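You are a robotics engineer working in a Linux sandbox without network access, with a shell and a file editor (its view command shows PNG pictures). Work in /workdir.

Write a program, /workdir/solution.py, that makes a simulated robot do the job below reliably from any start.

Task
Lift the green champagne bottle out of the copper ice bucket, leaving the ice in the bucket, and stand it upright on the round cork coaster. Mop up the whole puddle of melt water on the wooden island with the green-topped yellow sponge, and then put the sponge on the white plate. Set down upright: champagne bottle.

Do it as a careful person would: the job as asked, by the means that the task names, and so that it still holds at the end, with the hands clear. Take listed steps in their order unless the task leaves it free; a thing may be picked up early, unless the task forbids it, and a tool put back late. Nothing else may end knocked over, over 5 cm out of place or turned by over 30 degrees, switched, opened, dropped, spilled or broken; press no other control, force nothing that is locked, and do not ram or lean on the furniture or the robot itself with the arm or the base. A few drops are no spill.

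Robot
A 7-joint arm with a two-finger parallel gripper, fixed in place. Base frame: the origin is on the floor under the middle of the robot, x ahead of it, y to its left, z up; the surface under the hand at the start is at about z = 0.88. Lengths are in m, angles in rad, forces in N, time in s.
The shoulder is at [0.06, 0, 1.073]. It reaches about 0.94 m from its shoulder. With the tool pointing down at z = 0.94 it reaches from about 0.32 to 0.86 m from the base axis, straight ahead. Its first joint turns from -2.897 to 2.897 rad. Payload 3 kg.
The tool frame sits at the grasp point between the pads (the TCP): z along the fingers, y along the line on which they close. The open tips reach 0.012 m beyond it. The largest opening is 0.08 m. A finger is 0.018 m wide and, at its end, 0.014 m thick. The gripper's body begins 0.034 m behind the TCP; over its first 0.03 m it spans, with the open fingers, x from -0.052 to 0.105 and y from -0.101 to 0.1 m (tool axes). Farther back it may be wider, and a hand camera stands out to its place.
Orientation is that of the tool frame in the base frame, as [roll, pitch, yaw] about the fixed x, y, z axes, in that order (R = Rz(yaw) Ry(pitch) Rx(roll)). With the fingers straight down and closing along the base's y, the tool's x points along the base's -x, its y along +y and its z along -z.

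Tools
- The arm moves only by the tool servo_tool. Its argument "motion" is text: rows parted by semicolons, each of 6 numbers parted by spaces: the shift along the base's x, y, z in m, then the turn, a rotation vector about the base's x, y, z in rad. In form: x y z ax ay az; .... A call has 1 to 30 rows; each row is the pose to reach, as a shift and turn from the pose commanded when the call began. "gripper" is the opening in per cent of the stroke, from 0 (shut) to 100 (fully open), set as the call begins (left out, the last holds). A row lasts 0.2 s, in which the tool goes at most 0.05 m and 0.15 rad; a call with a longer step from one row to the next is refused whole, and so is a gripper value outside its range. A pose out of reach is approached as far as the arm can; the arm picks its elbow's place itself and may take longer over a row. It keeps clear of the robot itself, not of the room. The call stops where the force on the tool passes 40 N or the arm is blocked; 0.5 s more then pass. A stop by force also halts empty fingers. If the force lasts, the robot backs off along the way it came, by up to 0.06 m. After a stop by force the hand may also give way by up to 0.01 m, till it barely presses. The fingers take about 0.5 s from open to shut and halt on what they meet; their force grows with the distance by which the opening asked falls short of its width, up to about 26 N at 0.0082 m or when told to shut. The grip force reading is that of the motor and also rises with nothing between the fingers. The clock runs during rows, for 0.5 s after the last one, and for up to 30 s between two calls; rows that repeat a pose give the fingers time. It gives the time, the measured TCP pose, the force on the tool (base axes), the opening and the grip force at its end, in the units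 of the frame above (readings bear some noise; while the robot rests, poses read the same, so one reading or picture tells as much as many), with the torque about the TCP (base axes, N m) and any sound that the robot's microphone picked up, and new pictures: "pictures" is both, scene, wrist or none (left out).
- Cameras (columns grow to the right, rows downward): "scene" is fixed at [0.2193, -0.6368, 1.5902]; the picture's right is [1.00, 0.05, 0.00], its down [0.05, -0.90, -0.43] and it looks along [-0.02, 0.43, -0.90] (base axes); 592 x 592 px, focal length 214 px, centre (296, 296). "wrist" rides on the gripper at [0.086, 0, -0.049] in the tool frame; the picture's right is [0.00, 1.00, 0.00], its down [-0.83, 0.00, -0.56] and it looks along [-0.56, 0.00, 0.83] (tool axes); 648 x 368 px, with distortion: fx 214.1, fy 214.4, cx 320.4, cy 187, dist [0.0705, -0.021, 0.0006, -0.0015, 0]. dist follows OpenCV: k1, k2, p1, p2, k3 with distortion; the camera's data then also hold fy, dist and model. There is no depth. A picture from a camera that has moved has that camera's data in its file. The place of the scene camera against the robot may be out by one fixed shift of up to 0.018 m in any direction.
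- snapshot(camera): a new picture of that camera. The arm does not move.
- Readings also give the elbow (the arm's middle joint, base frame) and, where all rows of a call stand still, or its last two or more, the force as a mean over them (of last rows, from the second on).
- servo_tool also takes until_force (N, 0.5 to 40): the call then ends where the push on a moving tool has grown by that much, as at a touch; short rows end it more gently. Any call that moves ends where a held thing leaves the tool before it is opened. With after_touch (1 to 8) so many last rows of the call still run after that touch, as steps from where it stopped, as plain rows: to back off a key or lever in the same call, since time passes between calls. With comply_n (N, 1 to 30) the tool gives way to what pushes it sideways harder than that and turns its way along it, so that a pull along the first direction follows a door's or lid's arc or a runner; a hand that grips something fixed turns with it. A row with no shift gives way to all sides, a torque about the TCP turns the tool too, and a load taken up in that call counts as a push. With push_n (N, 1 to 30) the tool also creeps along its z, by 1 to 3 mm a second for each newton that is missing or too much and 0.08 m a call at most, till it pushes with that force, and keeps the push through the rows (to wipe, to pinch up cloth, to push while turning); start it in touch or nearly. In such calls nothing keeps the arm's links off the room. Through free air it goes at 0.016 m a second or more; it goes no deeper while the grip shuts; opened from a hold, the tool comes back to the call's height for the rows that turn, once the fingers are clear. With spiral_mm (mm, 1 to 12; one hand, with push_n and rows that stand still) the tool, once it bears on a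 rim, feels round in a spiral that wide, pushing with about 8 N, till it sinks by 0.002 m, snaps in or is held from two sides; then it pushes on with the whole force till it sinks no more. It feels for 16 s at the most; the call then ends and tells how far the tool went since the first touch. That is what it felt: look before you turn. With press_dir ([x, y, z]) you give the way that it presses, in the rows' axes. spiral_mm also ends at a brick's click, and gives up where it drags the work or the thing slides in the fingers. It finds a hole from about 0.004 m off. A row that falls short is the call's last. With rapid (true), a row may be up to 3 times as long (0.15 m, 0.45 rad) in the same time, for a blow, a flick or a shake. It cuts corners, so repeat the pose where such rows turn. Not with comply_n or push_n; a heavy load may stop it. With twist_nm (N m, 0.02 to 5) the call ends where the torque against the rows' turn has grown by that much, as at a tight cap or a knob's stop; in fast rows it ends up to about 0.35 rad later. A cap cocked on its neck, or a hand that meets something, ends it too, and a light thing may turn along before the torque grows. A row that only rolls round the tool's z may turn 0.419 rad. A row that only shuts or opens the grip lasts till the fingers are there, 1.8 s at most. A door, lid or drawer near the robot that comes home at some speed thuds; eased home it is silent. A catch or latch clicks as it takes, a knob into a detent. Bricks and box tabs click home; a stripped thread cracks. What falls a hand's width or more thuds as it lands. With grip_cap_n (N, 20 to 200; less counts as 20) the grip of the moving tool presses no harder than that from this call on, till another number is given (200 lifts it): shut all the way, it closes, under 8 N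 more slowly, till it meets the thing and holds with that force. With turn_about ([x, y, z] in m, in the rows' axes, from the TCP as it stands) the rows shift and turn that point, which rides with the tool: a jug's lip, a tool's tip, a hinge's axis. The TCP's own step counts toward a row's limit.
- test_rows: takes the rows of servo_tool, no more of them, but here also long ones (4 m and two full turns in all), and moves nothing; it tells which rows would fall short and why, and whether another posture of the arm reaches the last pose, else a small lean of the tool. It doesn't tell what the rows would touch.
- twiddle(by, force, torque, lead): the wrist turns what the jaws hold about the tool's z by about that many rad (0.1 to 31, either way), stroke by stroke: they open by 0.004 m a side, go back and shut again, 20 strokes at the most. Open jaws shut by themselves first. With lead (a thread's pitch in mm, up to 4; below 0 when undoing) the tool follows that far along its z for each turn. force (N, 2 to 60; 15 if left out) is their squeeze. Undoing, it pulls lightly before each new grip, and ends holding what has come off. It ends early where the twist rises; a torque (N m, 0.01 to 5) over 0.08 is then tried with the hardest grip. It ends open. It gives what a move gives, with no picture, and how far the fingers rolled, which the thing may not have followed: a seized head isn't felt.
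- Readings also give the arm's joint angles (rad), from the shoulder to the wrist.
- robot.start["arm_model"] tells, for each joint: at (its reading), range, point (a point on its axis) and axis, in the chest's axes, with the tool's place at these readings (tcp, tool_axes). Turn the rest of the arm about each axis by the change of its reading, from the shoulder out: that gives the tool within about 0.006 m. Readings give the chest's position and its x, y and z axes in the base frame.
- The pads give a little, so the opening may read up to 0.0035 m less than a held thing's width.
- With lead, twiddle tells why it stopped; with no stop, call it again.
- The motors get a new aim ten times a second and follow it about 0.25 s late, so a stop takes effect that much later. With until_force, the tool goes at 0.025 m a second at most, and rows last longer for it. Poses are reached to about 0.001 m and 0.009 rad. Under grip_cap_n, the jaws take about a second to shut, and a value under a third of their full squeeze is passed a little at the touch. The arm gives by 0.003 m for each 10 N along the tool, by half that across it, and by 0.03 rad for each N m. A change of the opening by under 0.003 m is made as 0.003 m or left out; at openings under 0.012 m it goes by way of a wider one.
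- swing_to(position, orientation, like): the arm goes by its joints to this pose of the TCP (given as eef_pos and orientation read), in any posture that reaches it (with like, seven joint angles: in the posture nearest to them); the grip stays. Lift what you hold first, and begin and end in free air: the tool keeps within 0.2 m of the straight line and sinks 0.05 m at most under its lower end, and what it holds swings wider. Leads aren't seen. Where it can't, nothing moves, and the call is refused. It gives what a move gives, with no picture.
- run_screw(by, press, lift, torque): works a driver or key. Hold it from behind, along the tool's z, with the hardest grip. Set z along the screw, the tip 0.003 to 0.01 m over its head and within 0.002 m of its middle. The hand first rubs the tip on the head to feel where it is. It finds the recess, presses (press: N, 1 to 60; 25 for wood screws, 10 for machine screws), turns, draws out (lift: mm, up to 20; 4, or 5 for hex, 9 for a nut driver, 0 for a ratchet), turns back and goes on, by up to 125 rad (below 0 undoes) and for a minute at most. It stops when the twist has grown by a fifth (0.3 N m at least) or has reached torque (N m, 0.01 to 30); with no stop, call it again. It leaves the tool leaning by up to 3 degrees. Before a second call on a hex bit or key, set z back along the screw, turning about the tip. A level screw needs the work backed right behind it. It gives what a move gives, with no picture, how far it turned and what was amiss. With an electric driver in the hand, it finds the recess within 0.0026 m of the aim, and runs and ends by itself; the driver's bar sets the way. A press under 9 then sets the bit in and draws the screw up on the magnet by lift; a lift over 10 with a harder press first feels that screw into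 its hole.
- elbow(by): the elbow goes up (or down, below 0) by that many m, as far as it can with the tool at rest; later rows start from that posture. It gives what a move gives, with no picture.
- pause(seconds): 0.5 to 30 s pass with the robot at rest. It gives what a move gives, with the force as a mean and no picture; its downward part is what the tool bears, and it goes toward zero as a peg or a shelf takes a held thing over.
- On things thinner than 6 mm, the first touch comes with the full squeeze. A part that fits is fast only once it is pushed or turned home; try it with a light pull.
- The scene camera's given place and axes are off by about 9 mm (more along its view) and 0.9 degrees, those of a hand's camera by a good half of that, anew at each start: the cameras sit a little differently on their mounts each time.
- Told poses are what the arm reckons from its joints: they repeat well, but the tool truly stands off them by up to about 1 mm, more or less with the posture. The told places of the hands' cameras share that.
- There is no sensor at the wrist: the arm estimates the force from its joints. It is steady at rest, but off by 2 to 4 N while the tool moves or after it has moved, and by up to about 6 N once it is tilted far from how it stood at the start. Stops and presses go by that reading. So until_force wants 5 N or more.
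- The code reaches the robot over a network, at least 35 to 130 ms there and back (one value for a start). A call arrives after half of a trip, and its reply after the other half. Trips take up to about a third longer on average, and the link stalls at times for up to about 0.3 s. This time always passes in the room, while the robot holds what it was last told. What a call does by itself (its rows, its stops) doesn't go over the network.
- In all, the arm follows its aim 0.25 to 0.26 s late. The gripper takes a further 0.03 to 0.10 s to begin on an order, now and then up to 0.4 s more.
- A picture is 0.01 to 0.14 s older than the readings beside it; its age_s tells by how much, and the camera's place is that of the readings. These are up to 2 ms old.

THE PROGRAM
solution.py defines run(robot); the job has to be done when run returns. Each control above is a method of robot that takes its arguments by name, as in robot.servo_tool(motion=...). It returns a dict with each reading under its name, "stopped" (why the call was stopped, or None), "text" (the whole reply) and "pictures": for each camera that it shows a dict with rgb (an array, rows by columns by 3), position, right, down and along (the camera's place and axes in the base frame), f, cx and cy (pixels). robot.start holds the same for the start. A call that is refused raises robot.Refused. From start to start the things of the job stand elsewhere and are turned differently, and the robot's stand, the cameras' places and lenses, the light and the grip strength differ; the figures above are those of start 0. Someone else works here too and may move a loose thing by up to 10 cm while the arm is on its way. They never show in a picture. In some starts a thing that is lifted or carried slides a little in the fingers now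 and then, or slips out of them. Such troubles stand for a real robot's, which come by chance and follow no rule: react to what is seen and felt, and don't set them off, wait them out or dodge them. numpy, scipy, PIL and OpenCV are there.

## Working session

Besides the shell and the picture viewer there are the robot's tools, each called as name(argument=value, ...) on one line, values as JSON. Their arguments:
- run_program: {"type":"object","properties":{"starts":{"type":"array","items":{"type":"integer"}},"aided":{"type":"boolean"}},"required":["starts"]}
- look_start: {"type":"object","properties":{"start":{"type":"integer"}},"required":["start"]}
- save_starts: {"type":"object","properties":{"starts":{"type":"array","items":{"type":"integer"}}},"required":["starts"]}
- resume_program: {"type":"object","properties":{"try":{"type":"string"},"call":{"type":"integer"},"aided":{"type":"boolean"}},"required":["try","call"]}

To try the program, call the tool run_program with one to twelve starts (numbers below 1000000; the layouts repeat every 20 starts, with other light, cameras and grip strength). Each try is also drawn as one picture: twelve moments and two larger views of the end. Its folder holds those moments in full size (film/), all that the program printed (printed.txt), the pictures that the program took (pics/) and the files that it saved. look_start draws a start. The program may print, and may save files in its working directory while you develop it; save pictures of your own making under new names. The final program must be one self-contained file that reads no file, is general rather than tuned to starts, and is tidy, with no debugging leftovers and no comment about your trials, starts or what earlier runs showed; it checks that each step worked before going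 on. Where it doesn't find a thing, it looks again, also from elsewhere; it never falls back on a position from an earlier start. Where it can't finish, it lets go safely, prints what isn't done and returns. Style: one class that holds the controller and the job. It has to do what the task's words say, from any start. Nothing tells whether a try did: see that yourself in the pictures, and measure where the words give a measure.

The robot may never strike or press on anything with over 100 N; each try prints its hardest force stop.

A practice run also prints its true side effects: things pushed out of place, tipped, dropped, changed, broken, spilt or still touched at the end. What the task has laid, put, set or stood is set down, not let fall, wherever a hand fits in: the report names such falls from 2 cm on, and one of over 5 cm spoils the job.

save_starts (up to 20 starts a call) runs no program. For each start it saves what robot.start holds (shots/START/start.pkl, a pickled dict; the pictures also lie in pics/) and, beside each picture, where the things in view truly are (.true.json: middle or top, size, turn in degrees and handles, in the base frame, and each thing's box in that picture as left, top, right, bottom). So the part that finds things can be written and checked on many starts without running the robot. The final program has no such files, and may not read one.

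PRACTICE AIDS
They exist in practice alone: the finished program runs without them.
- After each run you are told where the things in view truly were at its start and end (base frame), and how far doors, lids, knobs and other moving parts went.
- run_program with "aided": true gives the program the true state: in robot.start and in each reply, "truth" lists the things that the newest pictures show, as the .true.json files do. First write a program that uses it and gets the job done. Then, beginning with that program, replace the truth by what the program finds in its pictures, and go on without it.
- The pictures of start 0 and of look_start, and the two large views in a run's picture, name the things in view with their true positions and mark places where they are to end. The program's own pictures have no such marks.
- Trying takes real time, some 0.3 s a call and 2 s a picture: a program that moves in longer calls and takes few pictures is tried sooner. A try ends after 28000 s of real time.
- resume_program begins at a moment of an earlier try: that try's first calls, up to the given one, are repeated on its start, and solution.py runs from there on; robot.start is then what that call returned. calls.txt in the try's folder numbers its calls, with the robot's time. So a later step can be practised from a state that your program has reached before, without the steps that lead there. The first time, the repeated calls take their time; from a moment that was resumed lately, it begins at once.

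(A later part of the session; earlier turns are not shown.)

```bash
cd /workdir && python summ.py 023 2>&1 | cut -c1-400
```

```text
201 G31.7 361 341 | room (0.025, 234) enter -0.035 | surveys 12 drops ['878', '0'] share 1.0 1.0 1.0 1.0 1.0 1.0 1.0 |   0.5  -2.55] it found no way there; nothing moved / All done.
202 G23.8 350 337 325 | room (0.015, 94) enter 0.01 | surveys 2 drops ['828', '0'] share 1.0 1.0 1.0 1.0 1.0 1.0 1.0 | All done.
206 G34.9 357 342 | room (0.02, 62) enter 0.021 | surveys 2 drops ['663', '0'] share 1.0 1.0 1.0 1.0 1.0 1.0 1.0 | All done.
207 G23.8 358 341 317 314 312 | room (0.016, 93) enter 0.014 | surveys 2 drops ['996', '0'] share 1.0 1.0 1.0 1.0 1.0 1.0 1.0 | All done.
211 G43.6 350 353 350 | room (0.008, 95) enter 0.009 | surveys 2 drops ['1267', '0'] share 1.0 1.0 1.0 1.0 1.0 1.0 1.0 | All done.
212 G39.0 336 333 322 | room (0.013, 106) enter 0.016 | surveys 3 drops ['595', '0'] share 1.0 0.93 0.02 1.0 1.0 1.0 1.0 1.0 1.0 1.0 | All done.
214 G38.0 354 363 292 285 281 278 354 340 | room (0.024, 165) enter 0.02 | surveys 4 drops ['523', '0'] share 0.98 1.0 0.0 1.0 1.0 1.0 1.0 1.0 1.0 1.0 [24]glide:{'heard': 'pop'} [24]heard': 'pop'} [34]grip:{'heard': 'thud'} [34]heard': 'thud'} | All done.
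219 G38.9 347 340 337 332 | room (0.005, 100) enter 0.004 | surveys 2 drops ['901', '0'] share 1.0 1.0 1.0 1.0 1.0 1.0 1.0 | All done.
```

```bash
cd /workdir && cat src/a_head.py src/b_base.py src/c_arm.py src/x_dev.py
```

```text
"""Stand the champagne bottle on the coaster, mop up the puddle, put the sponge on the plate."""
from types import SimpleNamespace

import cv2
import numpy as np
from scipy import ndimage, optimize, spatial
from scipy.spatial.transform import Rotation

UP = np.array([0.0, 0.0, 1.0])
SPOKES = np.array([(np.cos(angle), np.sin(angle), 0) for angle in np.arange(24) * np.pi / 12])

# In the order of finding: the tall things come first, since they hide the others.
LOOSE_THINGS = ("bucket", "bottle", "glasses", "coaster", "plate", "sponge")

# Heights of the surfaces that things stand on, and sizes of the things (m).
TABLE_Z = 0.88
COASTER_Z, PLATE_Z, BUCKET_FLOOR_Z = TABLE_Z + 0.006, TABLE_Z + 0.007, TABLE_Z + 0.09
BOTTLE_HEIGHT, BUCKET_HEIGHT, GLASS_HEIGHT = 0.325, 0.224, 0.285
SPONGE_SIZE = np.array([0.09, 0.06, 0.029])

# The bottle's neck tapers, so the jaws' opening tells how high above its foot they hold it.
NECK_WIDTHS = (0.0242, 0.0268, 0.0285, 0.031, 0.033, 0.035)
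NECK_HEIGHTS = (0.264, 0.256, 0.246, 0.235, 0.226, 0.224)
NECK_DEPTH = 0.016  # how far behind the TCP the neck lies when it rests against the palm
LEVEL = 1.575  # tilt of a level hand
LEAN = 0.16  # fingers raised by this much jam the neck between pads and palm
SPONGE_HOLD = 0.024  # height of the TCP above the underside of the held sponge
SPONGE_TILTS = (0.5, 0.6, 0.4, 0.7, 0.25, -0.3, 0.85, -0.5)
OPEN, SPONGE_SQUEEZE = 0.08, 0.038

ROOMY, SCANT = 0.016, 0.002  # room that a plan should leave, and room that it must leave
ELBOW_STRAIGHT = 0.47

# Places to look from: bearing from the island's middle, reach, turn and tilt of the hand.
STANDS = ((0.55, 0.5, 3.1, 0.25), (0, 0.47, 3.1, 0.1), (-0.5, 0.5, 3.3, 0.2),
          (-0.6, 0.5, 1.5, 0.8), (-0.05, 0.56, 1.35, 0.08), (0.05, 0.55, 1.3, 0.65))

# Balls that cover the arm when it points straight up: joint, x, y, z from the shoulder, radius.
ARM_BALLS = np.array([
    (1, 0, .07, 0, .06), (1, 0, .02, .08, .06), (1, 0, 0, .13, .06), (1, 0, 0, .18, .06),
    (2, 0, 0, .22, .06), (2, .015, .012, .25, .061), (2, .04, .03, .28, .062), (2, .06, .045, .3, .063),
    (2, .0825, .06, .316, .065), (2, .0825, .02, .316, .062),
    (3, .0825, -.02, .316, .062), (3, .0825, -.06, .316, .065), (3, .06, -.045, .338, .063),
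    (3, .04, -.03, .36, .062), (3, .015, -.012, .385, .061), (3, 0, 0, .415, .06),
    (4, 0, 0, .45, .06), (4, 0, 0, .48, .06), (4, 0, .02, .51, .056), (4, 0, .04, .54, .052),
    (4, 0, .06, .57, .046), (4, 0, .08, .6, .042), (4, 0, .09, .645, .045),
    (4, 0, .08, .70, .06), (4, 0, .03, .70, .058),
    (5, 0, -.01, .70, .056), (5, -.045, 0, .69, .052), (5, -.088, 0, .66, .052), (5, -.088, 0, .70, .052),
    (5, -.088, 0, .74, .052), (6, -.088, 0, .775, .052)])
# Balls that cover the hand and its camera, in the tool frame: x, y, z, radius.
HAND_BALLS = np.array(
    [(0, y, z, r) for y in (-.078, -.04, 0, .04, .078) for z, r in ((-.058, .031), (-.1, .037))]
    + [(-.03, y, -.085, .026) for y in (-.06, .06)]
    + [(.094, 0, -.06, .034), (.06, 0, -.09, .026)]
    + [(0, y, z, r) for y in (-.048, .048) for z, r in ((-.02, .017), (.002, .013))])
# Balls that cover the robot's own camera mast, in the base frame: x, y, z, radius.
MAST_BALLS = np.array([(-.18, .17, z, .045) for z in np.arange(1.1, 1.5, .06)]
                      + [(-.16, y, 1.56, .062) for y in (.09, .15, .21)])


class ChampagneJob:
    """Finds the things on the island, plans the arm's way round them and does the job."""

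    def __init__(self, robot):
        self.robot = robot
        self.random = np.random.default_rng(0)
        self.load_arm(robot.start)
        self.note(robot.start)
        self.island = self.bucket = self.bottle = self.coaster = None
        self.plate = self.sponge = self.puddle = None
        self.glasses = []
        self.mount = np.zeros(6)  # shift and turn of the hand's camera from its told place
        self.tilt = None  # tilt of the fingers against the sponge, while it is held

    # ------------------------------------------------------------------ geometry

    @staticmethod
    def unit(vectors):
        return vectors / (np.linalg.norm(vectors, axis=-1, keepdims=True) + 1e-12)

    @staticmethod
    def aim(heading, tilt, roll=0):
        """Tool axes for fingers tilted from straight down towards a heading, the camera ahead."""
        angles = np.stack(np.broadcast_arrays(tilt, np.pi + roll, heading), -1)
        return Rotation.from_euler("yxz", angles).as_matrix()

    @staticmethod
    def turn_between(rot_from, rot_to):
        return Rotation.from_matrix(rot_to @ np.swapaxes(rot_from, -1, -2)).as_rotvec()

    def bearing(self, point):
        return np.arctan2(point[1] - self.shoulder[1], point[0] - self.shoulder[0])

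    # ------------------------------------------------------------------ arm model

    def load_arm(self, start):
        """Restate the arm's model for all joints at zero, where the covering balls are known."""
        model, chest = start["arm_model"], np.array(start["chest position"])
        self.limits = np.array(model["range"])
        self.limits[3, 0] = ELBOW_STRAIGHT
        self.pivots = np.array(model["point"]) + chest
        self.axes = self.unit(np.array(model["axis"]))
        self.tcp0 = np.array(model["tcp"]) + chest
        self.rot0 = Rotation.from_matrix(np.array(model["tool_axes"]).T).as_matrix()
        zero = self.forward(-np.array(model["at"]))
        self.pivots, self.axes = zero.pivots[0], zero.axes[0]
        self.tcp0, self.rot0 = zero.pos[0], zero.rot[0]
        self.shoulder = self.pivots[0]
        self.ball_joint = np.r_[ARM_BALLS[:, 0], [6] * len(HAND_BALLS)].astype(int)
        self.ball_at = np.vstack([ARM_BALLS[:, 1:4] + self.shoulder,
                                  HAND_BALLS[:, :3] @ self.rot0.T + self.tcp0])
        self.ball_radius = np.r_[ARM_BALLS[:, 4], HAND_BALLS[:, 3]]

    def forward(self, joints):
        """Tool poses, joint axes and link motions for a batch of postures."""
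        joints = np.atleast_2d(joints)
        turn, shift = np.tile(np.eye(3), (len(joints), 1, 1)), np.zeros((len(joints), 3))
        pivots, axes, turns, shifts = [], [], [], []
        for pivot, axis, angle in zip(self.pivots, self.axes, joints.T[:, :, None, None]):
            pivots.append(turn @ pivot + shift)
            axes.append(turn @ axis)
            cross = np.array([[0, -axis[2], axis[1]], [axis[2], 0, -axis[0]], [-axis[1], axis[0], 0]])
            turn = turn @ (np.eye(3) + np.sin(angle) * cross + (1 - np.cos(angle)) * (cross @ cross))
            shift = pivots[-1] - turn @ pivot
            turns.append(turn)
            shifts.append(shift)
        return SimpleNamespace(pos=turn @ self.tcp0 + shift, rot=turn @ self.rot0,
                               pivots=np.stack(pivots, 1), axes=np.stack(axes, 1),
                               turns=np.stack(turns, 1), shifts=np.stack(shifts, 1))

    def balls(self, arm):
        return (np.einsum("nbij,bj->nbi", arm.turns[:, self.ball_joint], self.ball_at)
                + arm.shifts[:, self.ball_joint])

    def solve(self, joints, pos, rot, rounds=3):
        """Damped least squares from a batch of postures; also tells which ones arrived."""
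        joints = np.array(joints, float)
        for done in range(rounds + 1):
            arm = self.forward(joints)
            error = np.hstack([pos - arm.pos, 0.3 * self.turn_between(arm.rot, rot)])
            if done == rounds:
                return joints, np.linalg.norm(error, axis=1) < 0.002
            jac = np.dstack([np.cross(arm.axes, arm.pos[:, None] - arm.pivots), 0.3 * arm.axes])
            gram = jac.transpose(0, 2, 1) @ jac + 1e-4 * np.eye(6)
            step = (jac @ np.linalg.solve(gram, error[..., None]))[..., 0]
            step /= np.maximum(1, np.abs(step).max(1, keepdims=True) / 0.4)
            joints = np.clip(joints + step, *self.limits.T)

    @staticmethod
    def gap(centres, radii, posts):
        """Least distance from balls (..., n, 3) to upright cylinders (x, y, radius, top)."""
        least = np.full(centres.shape[:-2], 1.0)
        for x, y, radius, top in posts:
            side = np.hypot(centres[..., 0] - x, centres[..., 1] - y) - radius
            over = centres[..., 2] - top
            away = np.where((side > 0) & (over > 0), np.hypot(side, over), np.maximum(side, over))
            least = np.minimum(least, (away - radii).min(-1))
        return least

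    def leeway(self, joints, posts, arm=None):
        """Room (m) that postures leave to the posts, the island, the robot and the joint stops."""
        centres, radii = self.balls(arm or self.forward(joints)), self.ball_radius
        outer, inner, links = self.ball_joint >= 5, self.ball_joint <= 2, len(ARM_BALLS)

        def between(first, first_radii, second, second_radii):
            square = ((first ** 2).sum(-1)[..., None] + (second ** 2).sum(-1)[..., None, :]
                      - 2 * first @ np.swapaxes(second, -1, -2))
            return (np.sqrt(np.abs(square)) - first_radii[:, None] - second_radii).min((-1, -2))

        trunk = (*self.shoulder[:2], 0.12, self.shoulder[2] + 0.05)
        stops = np.minimum(joints - self.limits[:, 0], self.limits[:, 1] - joints).min(-1)
        return np.min([
            self.gap(centres, radii, posts),
            (centres[:, :links, 2] - radii[:links]).min(1) - TABLE_Z,
            self.gap(centres[:, outer], radii[outer], [trunk]),
            between(centres[:, outer], radii[outer], centres[:, inner], radii[inner]),
            between(centres, radii, MAST_BALLS[:, :3], MAST_BALLS[:, 3]),
            np.atleast_1d(0.01 + 0.15 * stops)], 0)

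    # ------------------------------------------------------------------ planning

    def follow(self, joints, path, posts):
        """Trace straight tool moves from a batch of postures and give their least leeway."""
        joints = np.array(joints, ndmin=2)
        arm = self.forward(joints)
        pos, rot, least = arm.pos, arm.rot, self.leeway(joints, posts, arm)
        for goal_pos, goal_rot in path:
            shift, turn = goal_pos - pos, self.turn_between(rot, goal_rot)
            count = int(max(np.linalg.norm(shift, axis=1).max() / 0.04,
                            np.linalg.norm(turn, axis=1).max() / 0.2)) + 1
            for _ in range(count):
                pos, rot = pos + shift / count, Rotation.from_rotvec(turn / count).as_matrix() @ rot
                alive = least > -1
                if alive.any():
                    joints[alive], arrived = self.solve(joints[alive], pos[alive], rot[alive], 2)
                    room = np.where(arrived, self.leeway(joints[alive], posts), -1)
                    least[alive] = np.minimum(least[alive], room)
        return least

    def plan(self, path_of, ranges, posts, price=lambda *choice: 0):
        """Pick the free choices of a tool path, and the posture to enter it in, for most leeway.

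        path_of(*choice) lists the poses (position, axes) that are joined by straight moves, and
        price(*choice) is what speaks against a choice. A tight path is searched for more often.
        """
        plans = [self.evolve(path_of, ranges, posts, price)]
        while len(plans) < 3 and plans[-1].room < ROOMY:
            plans.append(self.evolve(path_of, ranges, posts, price))
        return max(plans, key=lambda plan: plan.room)

    def evolve(self, path_of, ranges, posts, price):
        """One random search. An elbow that is swung far out is held less exactly and needs more room."""
        low, high = np.array(ranges, float).T
        choices = self.random.uniform(low, high, (700, len(low)))
        swivel = self.random.normal(0, 0.6, len(choices))
        joints = self.random.uniform(*self.limits.T, (len(choices), 7))
        joints[:, 0] = self.bearing(path_of(*choices.T)[0][0].T) + swivel
        joints[:, 1] = self.random.uniform(-0.6, 0.9, len(choices))
        joints[:, 2], joints[:, 3] = -swivel, 1.8
        joints[:60] = self.joints
        best = SimpleNamespace(room=-1)
        for spread, rounds in ((1, 22), (1, 8), (0.6, 8), (0.4, 6), (0.2, 6), (0, 6)):
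            joints, valid = self.solve(joints, *path_of(*choices.T)[0], rounds)
            valid &= np.abs(joints[:, 2]) < 1.9
            if not valid.any():
                break
            joints, choices = joints[valid], choices[valid]
            room = self.follow(joints, path_of(*choices.T)[1:], posts) - 0.006 * np.abs(joints[:, 2])
            cost = (0.08 * np.exp(-np.maximum(room, -0.1) / 0.02) + price(*choices.T)
                    + 0.0012 * np.abs(joints - self.joints).sum(1))
            order = np.argsort(cost)[:25]
            top = order[0]
            best = SimpleNamespace(room=room[top], joints=joints[top], choice=choices[top],
                                   path=path_of(*choices[top]))
            order = np.resize(order, 130)
            change = spread * (np.arange(len(order)) >= 5)[:, None]
            joints = joints[order] + change * self.random.normal(0, 0.25, (len(order), 7))
            step = np.minimum(0.25 * (high - low), 0.3) * self.random.normal(0, 1, choices[order].shape)
            choices = np.clip(choices[order] + change * step, low, high)
        return best

    def route(self, goal, posts):
        """Postures to pass on a clear way to a goal posture, or None. A load is kept low."""
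        ends = np.array([self.joints, goal])
        count, parts = 90, np.linspace(0, 1, 14)[1:, None]

        def rate(vias):
            nodes = np.concatenate([np.tile(ends[0], (len(vias), 1, 1)), vias,
                                    np.tile(ends[1], (len(vias), 1, 1))], 1)
            legs = np.diff(nodes, axis=1)
            joints = (nodes[:, :-1, None] + legs[:, :, None] * parts).reshape(-1, 7)
            arm = self.forward(joints)
            room = self.travel_room(joints, posts, arm).reshape(len(vias), -1)
            wanted = (at_ends + 0.05 * np.abs(joints[:, None] - ends).max(2)).min(1)
            lack = (np.minimum(wanted, 0.04).reshape(room.shape) - room).max(1)
            tool = arm.pos.reshape(len(vias), -1, 3)
            cost = (0.3 * np.linalg.norm(legs, axis=2).sum(1)
                    + np.linalg.norm(np.diff(tool, axis=1), axis=2).sum(1)
                    + 40 * np.maximum(0.06 - room, 0).mean(1) + 200 * np.maximum(lack, 0)
                    + 600 * np.maximum(least - room.min(1), 0)
                    + (8 * tool[..., 2].mean(1) if self.tilt is not None else 0))
            best = cost.argmin()
            return vias[best], lack[best] if room[best].min() > least - 0.002 else 1

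        at_ends = self.travel_room(ends, posts, self.forward(ends)) - 0.002
        least = min(*at_ends, 0.02)
        direct = ends[0] + np.array([[[1 / 3], [2 / 3]]]) * (ends[1] - ends[0])
        if rate(direct)[1] <= 0:
            return [goal]
        for attempt in range(5):
            share = np.sort(self.random.uniform(-0.25, 1.25, (4 * count, 2)).clip(0, 1)).reshape(-1, 1)
            vias = ends[0] + share * (ends[1] - ends[0])
            vias += self.random.normal(0, 0.15 * attempt, vias.shape)
            arm = self.forward(vias)
            lift = self.random.normal(0, 0.05, arm.pos.shape)
            lift[:, 2] += np.repeat(self.random.uniform(-0.05, 0.35, 4 * count), 2)
            best, lack = rate(self.solve(vias, arm.pos + lift, arm.rot, 5)[0].reshape(-1, 2, 7))
            for spread in (0.2, 0.15, 0.1, 0.1, 0.06, 0.04):
                noise = self.random.normal(0, spread, (count, 2, 7))
                noise *= self.random.random((count, 2, 7)) < 0.4
                noise[0] = 0
                best, lack = rate(np.clip(best + noise, *self.limits.T))
            if lack <= 0.005 * (attempt + 1):
                return [*best, goal]
        return None

    def travel_room(self, joints, posts, arm):
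        """Leeway under way, where the hand and the sponge also pass over the flat things."""
        hand = self.balls(arm)[:, len(ARM_BALLS):, 2] - HAND_BALLS[:, 3]
        room = np.minimum(self.leeway(joints, posts, arm), hand.min(1) - TABLE_Z - 0.03)
        if self.tilt is not None:
            sag = np.abs(arm.rot[:, 2] @ self.aim(0, self.tilt).T) @ [0.045, 0.03, SPONGE_HOLD]
            room = np.min([room, self.gap(arm.pos[:, None], 0.055, posts),
                           arm.pos[:, 2] - sag - TABLE_Z - 0.015], 0)
        return room

    # ------------------------------------------------------------------ moving

    def note(self, reply):
        """Take over the readings of a reply."""
        self.reply = reply
        self.pos = np.array(reply["eef_pos"])
        self.rot = Rotation.from_euler("xyz", reply["orientation"]).as_matrix()
        self.joints = np.array(reply["joint angles"])
        self.force = np.array(reply["ft_force"])
        self.width, self.squeeze = reply["gripper_width"], reply["grasp_force"]
        self.stopped = reply["stopped"]
        self.trace(reply)  # DEV

    def send(self, rows, **options):
        motion = "; ".join(" ".join(f"{value:.5f}" for value in row) for row in rows)
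        self.note(self.robot.servo_tool(motion=motion, **options))
        return not self.stopped

    def glide(self, pos, rot=None, speed=0.15, **options):
        """Move the tool along a straight line, easing in and out. True unless it was stopped."""
        rot = self.rot if rot is None else rot
        while True:
            move = np.r_[pos - self.pos, self.turn_between(self.rot, rot)]
            seconds = max(np.linalg.norm(move[:3]) / speed, np.linalg.norm(move[3:]) / 0.45)
            count = int(seconds / 0.2) + 2
            time = np.linspace(0, 1, min(count, 29) + 1)[1:]
            share = np.r_[time * time * (3 - 2 * time), 1] * min(1, 29 / count)
            before = self.joints
            if not self.send(share[:, None] * move, **options):
                return False
            if count <= 29 or np.abs(self.joints - before).max() < 0.02:
                return True

    def grip(self, opening, **options):
        """Set the jaws' opening (m) and give them time to get there."""
        self.send(np.zeros((5, 6)), gripper=float(np.clip(opening / OPEN, 0, 1) * 100), **options)

    def swing(self, goal):
        """Go to a posture by the joints, round the tall things. True once it is there."""
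        for stride in (0.7, 0.45, 1.0, 0.3):
            way = self.route(goal, self.posts())
            if way is None:
                return False
            try:
                for node in way:
                    hops = int(np.abs((node - self.joints) * [1, 1, 1, 1, .7, .7, .3]).max() / stride) + 1
                    for joints in np.linspace(self.joints, node, hops + 1)[1:]:
                        arm = self.forward(joints)
                        self.note(self.robot.swing_to(
                            position=arm.pos[0].tolist(), like=joints.tolist(),
                            orientation=Rotation.from_matrix(arm.rot[0]).as_euler("xyz").tolist()))
                        if self.stopped:
                            return False
                return True
            except self.robot.Refused as refusal:
                print("REFUSED", self.calls, np.round(joints, 2), refusal)  # DEV
                continue
        return False

    def enter(self, plan):
        """Swing to the first pose of a plan, provided that the plan leaves room."""
        self.log("enter", round(plan.room, 3), np.round(getattr(plan, "choice", 0), 3), np.round(getattr(plan, "joints", 0), 2))  # DEV
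        return plan.room > SCANT and self.swing(plan.joints)

    # DEV-BEGIN
    def log(self, *words):
        print(*words, file=open("trace.txt", "a"))

    def trace(self, reply):
        import pickle, sys, time
        self.calls = getattr(self, "calls", -1) + 1
        names = [sys._getframe(k).f_code.co_name for k in (2, 3, 4)]
        room = f"{self.leeway(self.joints[None], self.posts(bool(self.rot[2, 2] < -0.1)))[0]:.3f}" if hasattr(self, "glasses") else ""
        self.log(f"  [{self.calls}] t={reply.get('time_s')} cpu={time.process_time():.0f} {'<'.join(n for n in names if n != 'send')} p={reply['eef_pos']} F={reply['ft_force']} w={self.width} g={reply['grasp_force']} q={np.round(self.joints, 2).tolist()} room={room}".replace(", ", " "),
                 reply["stopped"] or "", {k: v for k, v in reply.items() if k not in self.robot.start and not k.startswith(("joints allow", "mean"))} or "")
        if reply.get("pictures"):
            pickle.dump(dict(reply, held="sponge" if getattr(self, "tilt", None) is not None else None, mount=getattr(self, "mount", None), why=names), open(f"r{self.calls:03d}.pkl", "wb"))
            for thing in reply.get("truth", []):
                key = thing["name"], thing["centre"], thing.get("tilt")
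                if key not in self.__dict__.setdefault("told", []) and key[0] != "foil hood":
                    self.told.append(key)
                    self.log("      truth", *key)
    # DEV-END
```

```bash
cd /workdir && cat src/f_job.py src/z_tail.py
```

```text
    # ------------------------------------------------------------------ looking round

    def posts(self, with_bottle=True):
        """The tall things as upright cylinders (x, y, radius, top); a ring fence till they are known."""
        if self.bottle is None or self.bucket is None:
            top = BUCKET_FLOOR_Z + BOTTLE_HEIGHT
            return [(*self.around(angle, 0.62), 0.26, top) for angle in np.arange(0, 2 * np.pi, 0.35)]
        posts = [(*glass[:2], 0.036, TABLE_Z + GLASS_HEIGHT) for glass in self.glasses]
        posts += [(*self.bucket[:2], 0.114, TABLE_Z + BUCKET_HEIGHT), (*self.bucket[:2], 0.135, TABLE_Z + 0.195)]
        x, y, foot = self.bottle
        return posts + with_bottle * [(x, y, 0.045, foot + 0.19), (x, y, 0.026, foot + BOTTLE_HEIGHT)]

    def around(self, bearing, reach):
        return self.shoulder[:2] + reach * np.array([np.cos(bearing), np.sin(bearing)])

    def look_from(self, bearing, reach, turn, tilt):
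        """A picture from high above the island, or None if the hand does not get there."""
        place = np.r_[self.around(bearing, reach), TABLE_Z + 0.53]

        def path_of(x, y, z, skew):
            return [(place + np.stack([x, y, z], -1), self.aim(bearing + turn + skew, tilt))]

        plan = self.plan(path_of, [(-0.1, 0.1), (-0.1, 0.1), (-0.04, 0.02), (-0.4, 0.4)], self.posts(),
                         lambda x, y, z, skew: 0.2 * np.sqrt(x * x + y * y + z * z) + 0.02 * abs(skew))
        return self.look() if self.enter(plan) else None

    def peek(self, point, unlike=None):
        """A close picture of a point, clear of the fingers and from another side than a given view."""
        def path_of(heading, tilt, away):
            rot = self.aim(heading, tilt)
            return [(point - rot @ [0.086, 0, -0.049] - away[..., None] * (rot @ [-0.17, 0, 0.985]), rot)]

        def price(heading, tilt, away):
            alike = 0 if unlike is None else np.maximum(self.aim(heading, 0)[..., 1] @ unlike.axes[0], 0.2)
            return 0.15 * away + 0.03 * abs(tilt - (0.3 if unlike is None else 0.55)) + 0.03 * alike

        plan = self.plan(path_of, [(-4, 4), (-0.2, 0.7), (0.22, 0.45)], self.posts(), price)
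        return self.look() if self.enter(plan) else None

    def read(self, views, with_puddle):
        """Note where the things are in a set of views, and name those that were found."""
        if self.island is None:
            self.island = self.find_island(views)
        if self.island is None:
            return set()
        if not self.mount.any():
            self.calibrate(views)
        found = set()
        for name in LOOSE_THINGS + with_puddle * ("puddle",):
            place = getattr(self, "find_" + name)(views)
            self.log("found", name, None if place is None else (place.mean(0).round(3), len(place)) if name == "puddle" else np.round(place, 3).tolist())  # DEV
            if place is not None:
                setattr(self, name, place)
                found.add(name)
        return found

    def survey(self, *needed):
        """Look over the island, again from elsewhere while a needed thing is missing. True if none is."""
        missing = set(needed)
        for aside, further in ((0, 0), (0.2, 0.08), (-0.2, -0.05)):
            ahead = self.bearing(self.pos if self.island is None else self.island.mean(0)) + aside
            views = [self.look_from(ahead + side, reach + further, turn, tilt) for side, reach, turn, tilt in STANDS]
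            views = [view for view in views if view is not None]
            if len(views) >= 3:
                missing -= self.read(views, "puddle" in missing)
            if not missing:
                return True
        print("Not found:", ", ".join(sorted(missing)))
        return False

    # ------------------------------------------------------------------ the bottle

    def at_neck(self, foot, heading, rise=0.0, lean=0.0, back=0.0):
        """Pose of the hand about the neck of a bottle that is raised above a place."""
        rot = self.aim(heading, LEVEL + lean)
        height = np.interp(self.width, NECK_WIDTHS, NECK_HEIGHTS)
        return foot + rise * UP + rot @ [height, 0, NECK_DEPTH - back], rot

    def stations(self, goal, heading, turn):
        """Stages (foot, heading, rise) that take the bottle over all that stands in its way."""
        line = np.linspace(self.bottle[:2], goal[:2], 30)
        tops = [top for x, y, radius, top in self.posts(with_bottle=False)
                if np.linalg.norm(line - (x, y), axis=1).min() < radius + 0.06]
        high = max(tops, default=goal[2]) + 0.05
        return [(self.bottle, heading, high - self.bottle[2])] + [
            (goal, heading + turn, rise) for rise in (high - goal[2], 0.05, 0.014)]

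    def way_to(self, goal, heading, turn):
        """Poses that carry the lifted bottle to a place, set it down and leave it."""
        put = goal, heading + turn
        return [self.at_neck(*station, LEAN) for station in self.stations(goal, heading, turn)] + [
            self.at_neck(*put), self.at_neck(*put, 0.01, back=0.04), self.at_neck(*put, 0.17, back=0.05)]

    def plan_bottle(self):
        def path_of(heading, turn):
            take = self.bottle, heading
            return [self.at_neck(*take, 0.03, back=0.1), self.at_neck(*take), self.at_neck(*take, 0.028, LEAN),
                    *self.way_to(self.coaster, heading, turn)]

        ahead = self.bearing(self.bottle)
        return self.plan(path_of, [(ahead - 2, ahead + 2), (-2, 2)], self.posts(with_bottle=False),
                         lambda heading, turn: 0.003 * abs(turn) + 0.002 * abs(heading - ahead))

    def holds_bottle(self):
        return 0.02 < self.width < 0.05

    def carry(self, goal, heading, turn):
        """Bring the held bottle to just above a place. If something stops it, it is brought back."""
        stations = self.stations(goal, heading, turn)
        for done, station in enumerate(stations):
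            options = dict(speed=0.025, until_force=12) if station is stations[-1] else dict(speed=0.055)
            arrived = self.glide(*self.at_neck(*station, LEAN), **options)
            if not self.holds_bottle():
                return False
            if not arrived and done < 2:
                self.glide(*self.at_neck(self.bottle, heading, stations[0][2] * done + 0.014, LEAN), speed=0.04)
                return False
        self.bottle = goal
        return True

    def follow_coaster(self, before, heading):
        """Take the bottle after the coaster if the scene camera now shows it elsewhere; gives the heading."""
        discs = [(score, point) for score, point in self.cork_discs([self.look("scene")], self.coaster)
                 if all(np.linalg.norm(point - old) > 0.025 for old_score, old in before if old_score > 0.25)]
        was, now = self.best(before, 0.65), self.best(discs, 0.62)
        self.log("scene coaster", was, now, [round(score, 2) for score, _ in discs])  # DEV
        if now is None:
            return heading
        goal = now if was is None or np.linalg.norm(was - self.coaster) > 0.05 else self.coaster + now - was
        turns = np.linspace(-1.2, 1.2, 25)
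        rooms = self.follow([self.joints] * len(turns), self.way_to(goal, heading, turns), self.posts(with_bottle=False))
        choice = np.argmax(np.minimum(rooms, 2 * ROOMY) - 0.005 * np.abs(turns))
        if rooms[choice] > ROOMY / 2 and self.carry(goal, heading, turns[choice]):
            self.coaster = goal
            return heading + turns[choice]
        return heading

    def set_down(self, heading, unladen):
        """Right the bottle just over its place, lower it till its weight is borne, and let go."""
        if not self.holds_bottle():
            self.grip(OPEN)
            self.glide(self.pos + self.rot @ [0.02, 0, -0.06], speed=0.05)
            return
        sway = np.interp(self.width, (0.031, 0.034), (-0.005, 0.005))
        if self.pos[2] > self.at_neck(self.bottle, heading, 0.02)[0][2]:
            self.glide(*self.at_neck(self.bottle, heading, 0.014, LEAN), speed=0.025, until_force=10)
        if self.force[2] < unladen - 4:
            self.glide(*self.at_neck(self.bottle, heading, 0.003, back=sway), speed=0.02)
        for _ in range(20):
            if self.force[2] > unladen - 4:
                break
            self.send([[0, 0, -0.0015, 0, 0, 0]])
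        self.grip(OPEN)
        self.glide(self.pos + self.rot @ [0.005, 0, -0.035], speed=0.05)
        self.glide(*self.at_neck(self.bottle, heading, 0.17, back=0.05))

    def move_bottle(self):
        """One go at taking the bottle by its neck to the coaster; it is put back if the grip is poor."""
        plan = self.plan_bottle()
        if not self.enter(plan):
            return
        discs = self.cork_discs([self.look("scene")], self.coaster)
        seen = self.find_bottle([self.look()], self.bottle)
        self.log("bottle seen", seen)  # DEV
        if seen is None or np.linalg.norm(seen - self.bottle) > 0.015:
            return
        self.bottle, (heading, turn) = (self.bottle + seen) / 2, plan.choice
        self.glide(*self.at_neck(self.bottle, heading, back=-0.005), speed=0.04)
        unladen = self.force[2]
        self.grip(0)
        lifted = self.holds_bottle() and self.glide(*self.at_neck(self.bottle, heading, 0.028, LEAN), speed=0.015)
        if lifted and self.force[2] < unladen - 9 and self.width > 0.0305 and self.carry(self.coaster, heading, turn):
            heading = self.follow_coaster(discs, heading + turn)
        self.set_down(heading, unladen)

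    def stand_bottle(self):
        """Move the bottle till the pictures show it upright on the coaster."""
        if any(thing is None for thing in (self.bucket, self.bottle, self.coaster)):
            return False
        for _ in range(5):
            self.move_bottle()
            if not self.survey("bottle"):
                return False
            if np.linalg.norm(self.bottle - self.coaster) < 0.02:
                return True
        return False

    # ------------------------------------------------------------------ the sponge

    def plan_grasp(self, tilt):
        def path_of(side, skew, roll):
            rot = self.aim(self.sponge[3] + np.pi * (side > 0) + skew, tilt, roll)
            return [(self.sponge[:3] + (SPONGE_HOLD + rise) * UP, rot) for rise in (0.06, 0)]

        return self.plan(path_of, [(-1, 1), (-0.33, 0.33), (-0.15, 0.15)], self.posts(),
                         lambda side, skew, roll: 0.1 * skew ** 2 + 0.4 * roll ** 2)

    def plan_wipe(self, tilt):
        """A path that sets the sponge on the puddle's middle and takes it round the edge, both ways."""
        lap = [(0, 1), (1, 0.8), (1, -0.8), (0, -1), (-1, -0.8), (-1, 0.8), (0, 1), (0, 0)]

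        def path_of(heading):
            rot, flat = self.aim(heading, tilt), self.aim(heading, 0)
            local = self.puddle @ flat[..., :2, :2]
            low, high = local.min(-2), local.max(-2)
            sweep = np.maximum((high - low) / 2 - [0.023, 0.008], 0.012)
            spots = [np.einsum("...ij,...j->...i", flat[..., :2], (low + high) / 2 + sweep * corner)
                     + (TABLE_Z + SPONGE_HOLD - 0.002) * UP for corner in [(0, 0), *lap]]
            return [(spot, rot) for spot in [spots[0] + 0.06 * UP, *spots]]

        return self.plan(path_of, [(-4, 4)], self.posts())

    def plan_plate(self, tilt):
        flat = self.aim(self.bearing(self.plate), 0)

        def path_of(heading, lean, roll, out, aside):
            rise = SPONGE_HOLD + 0.002 + 0.03 * (abs(lean) + abs(roll))
            spot = self.plate + np.stack([out, aside, -rise], -1) @ flat.T
            return [(spot + lift * UP, self.aim(heading, tilt + lean, roll)) for lift in (0.05, 0)]

        def price(heading, lean, roll, out, aside):
            off = np.hypot(out, aside)
            return 0.1 * (lean ** 2 + roll ** 2) + 7 * off ** 2 + 2 * np.maximum(off - 0.025, 0)

        return self.plan(path_of, [(-4, 4), (-0.2, 0.2), (-0.25, 0.25), (-0.05, 0), (-0.02, 0.02)], self.posts(), price)

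    def sponge_share(self, view, tilt, below=0.0):
        """How much of the space between the fingers, or of that below them, shows the sponge's top."""
        patch = self.grid((0, 0), 1, 0.25, SPONGE_SIZE[2] - SPONGE_HOLD) * [0.03, min(self.width / 3, 0.018), 1]
        places = self.pos - below * UP + patch @ self.aim(0, tilt) @ self.rot.T
        green, inside = self.sample(view, places, view.green, np.ones_like(view.green)).sum((0, 1))
        self.log("share", green / max(inside, 1), inside)  # DEV
        return green / max(inside, 1)

    def holds_sponge(self, view=None):
        """Whether the sponge is still felt and seen in the hand; if it is not, the hand opens."""
        if self.tilt is not None and (self.sponge_share(view or self.look(), self.tilt) < 0.3 or self.squeeze < 2):
            self.tilt = self.sponge = None
            self.grip(OPEN)
        return self.tilt is not None

    def pick_tilt(self, uses):
        """The tilt of the fingers that suits the grasp and the uses, or as many of the first ones as can be."""
        rooms = []
        for tilt in SPONGE_TILTS:
            rooms.append([planner(tilt).room for planner in (self.plan_grasp, *uses)])
            self.log("rooms", tilt, np.round(rooms[-1], 3))  # DEV
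            if min(rooms[-1]) > 1.5 * ROOMY:
                break
        if np.min(rooms, 1).max() < ROOMY / 2:
            rooms = np.array(rooms)[:, :2]
        return SPONGE_TILTS[np.min(rooms, 1).argmax()]

    def take_sponge(self, *uses):
        """Have the sponge in the hand; if it is not where it was last seen, look for it again."""
        if self.holds_sponge():
            return True
        for attempt in range(4):
            if (attempt or self.sponge is None) and not self.survey("sponge"):
                break
            tilt = self.pick_tilt(uses)
            plan = self.plan_grasp(tilt)
            if not self.enter(plan) or self.sponge_share(self.look(), tilt, below=0.06) < 0.85:
                continue
            above, spot = plan.path
            if self.glide(*spot, speed=0.05) and self.sponge_share(self.look(), tilt) > 0.85:
                self.grip(SPONGE_SQUEEZE)
                self.tilt = tilt
            self.glide(*above, speed=0.08)
            if self.holds_sponge():
                return True
        return False

    def lay_sponge(self, above):
        """Open the fingers about the sponge, which rests on something, and lift them off it."""
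        self.grip(0.07)
        self.tilt = self.sponge = None
        self.glide(*above, speed=0.06)
        self.grip(OPEN)

    def park_sponge(self):
        """Lay a held sponge down at the place of the puddle, which is known to be free."""
        if self.tilt is not None and self.puddle is not None:
            plan = self.plan_wipe(self.tilt)
            if self.enter(plan):
                self.glide(*plan.path[1], speed=0.05)
                self.lay_sponge(plan.path[0])

    def is_dry(self):
        """Whether close pictures from two sides, which glare differently, show no water."""
        middle = np.r_[self.puddle.mean(0), TABLE_Z]
        first = self.peek(middle)
        drops = self.find_drops([view for view in (first, self.peek(middle, first)) if view is not None])
        return drops is not None and not len(drops)

    def mop(self):
        """Wipe over the whole puddle till no water is seen."""
        if (self.puddle is None or self.is_dry()) and not self.survey("puddle"):
            return False
        uses = [self.plan_wipe] + [self.plan_plate] * (self.plate is not None)
        for _ in range(4):
            if not self.take_sponge(*uses):
                return False
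            plan = self.plan_wipe(self.tilt)
            if not (self.enter(plan) and self.holds_sponge()):
                continue
            above, *spots = plan.path
            wiped = all(self.glide(*spot, speed=0.05) for spot in spots + spots[-2::-1])
            self.glide(np.r_[self.pos[:2], above[0][2]], speed=0.08)
            if wiped and self.holds_sponge() and self.is_dry():
                return True
        return False

    def plate_stayed(self, view):
        """Whether a close picture shows the plate where it was; a new place of it is noted."""
        seen = self.find_plate([view], self.plate)
        self.log("plate seen", seen)  # DEV
        if seen is None:
            inside = self.plate + 0.075 * SPOKES[None]
            return self.sample(view, inside, view.wood & (view.red > 0.2)).sum() < 3
        moved, self.plate = np.linalg.norm(seen - self.plate), seen
        return moved < 0.012

    def put_sponge_away(self):
        """Lay the sponge on the plate and see that it lies there."""
        for _ in range(5):
            if self.plate is None or not self.take_sponge(self.plan_plate):
                return False
            plan = self.plan_plate(self.tilt)
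            if not self.enter(plan):
                self.park_sponge()
                continue
            above, spot = plan.path
            view = self.look()
            if not self.holds_sponge(view):
                continue
            if not (self.plate_stayed(view) and self.glide(*spot, speed=0.04) and self.plate_stayed(self.look())):
                self.glide(*above, speed=0.06)
                self.survey("plate")
                continue
            self.lay_sponge(above)
            if self.sponge_on_plate():
                return True
        return False

    def sponge_on_plate(self):
        view = self.peek(self.plate)
        if view is not None and self.plate_stayed(view):
            self.sponge = self.find_sponge([view], self.plate)
        if self.sponge is None and not self.survey("sponge", "plate"):
            return False
        return np.linalg.norm(self.sponge[:2] - self.plate[:2]) < 0.055

    # ------------------------------------------------------------------ the job

    def run(self):
        self.island = self.find_island([self.view("scene"), self.view("wrist")])
        if self.pos[2] < TABLE_Z + 0.46:
            self.glide(np.r_[self.pos[:2], TABLE_Z + 0.47])
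        self.survey(*LOOSE_THINGS, "puddle")
        steps = (("standing the bottle on the coaster", self.stand_bottle),
                 ("mopping up the puddle", self.mop),
                 ("putting the sponge on the plate", self.put_sponge_away))
        undone = [name for name, step in steps if not step()]
        self.park_sponge()
        if self.pos[2] < TABLE_Z + 0.12:
            self.peek(np.r_[self.pos[:2], TABLE_Z + 0.05])
        print("Not done: " + "; ".join(undone) if undone else "All done.")


def run(robot):
    ChampagneJob(robot).run()
```

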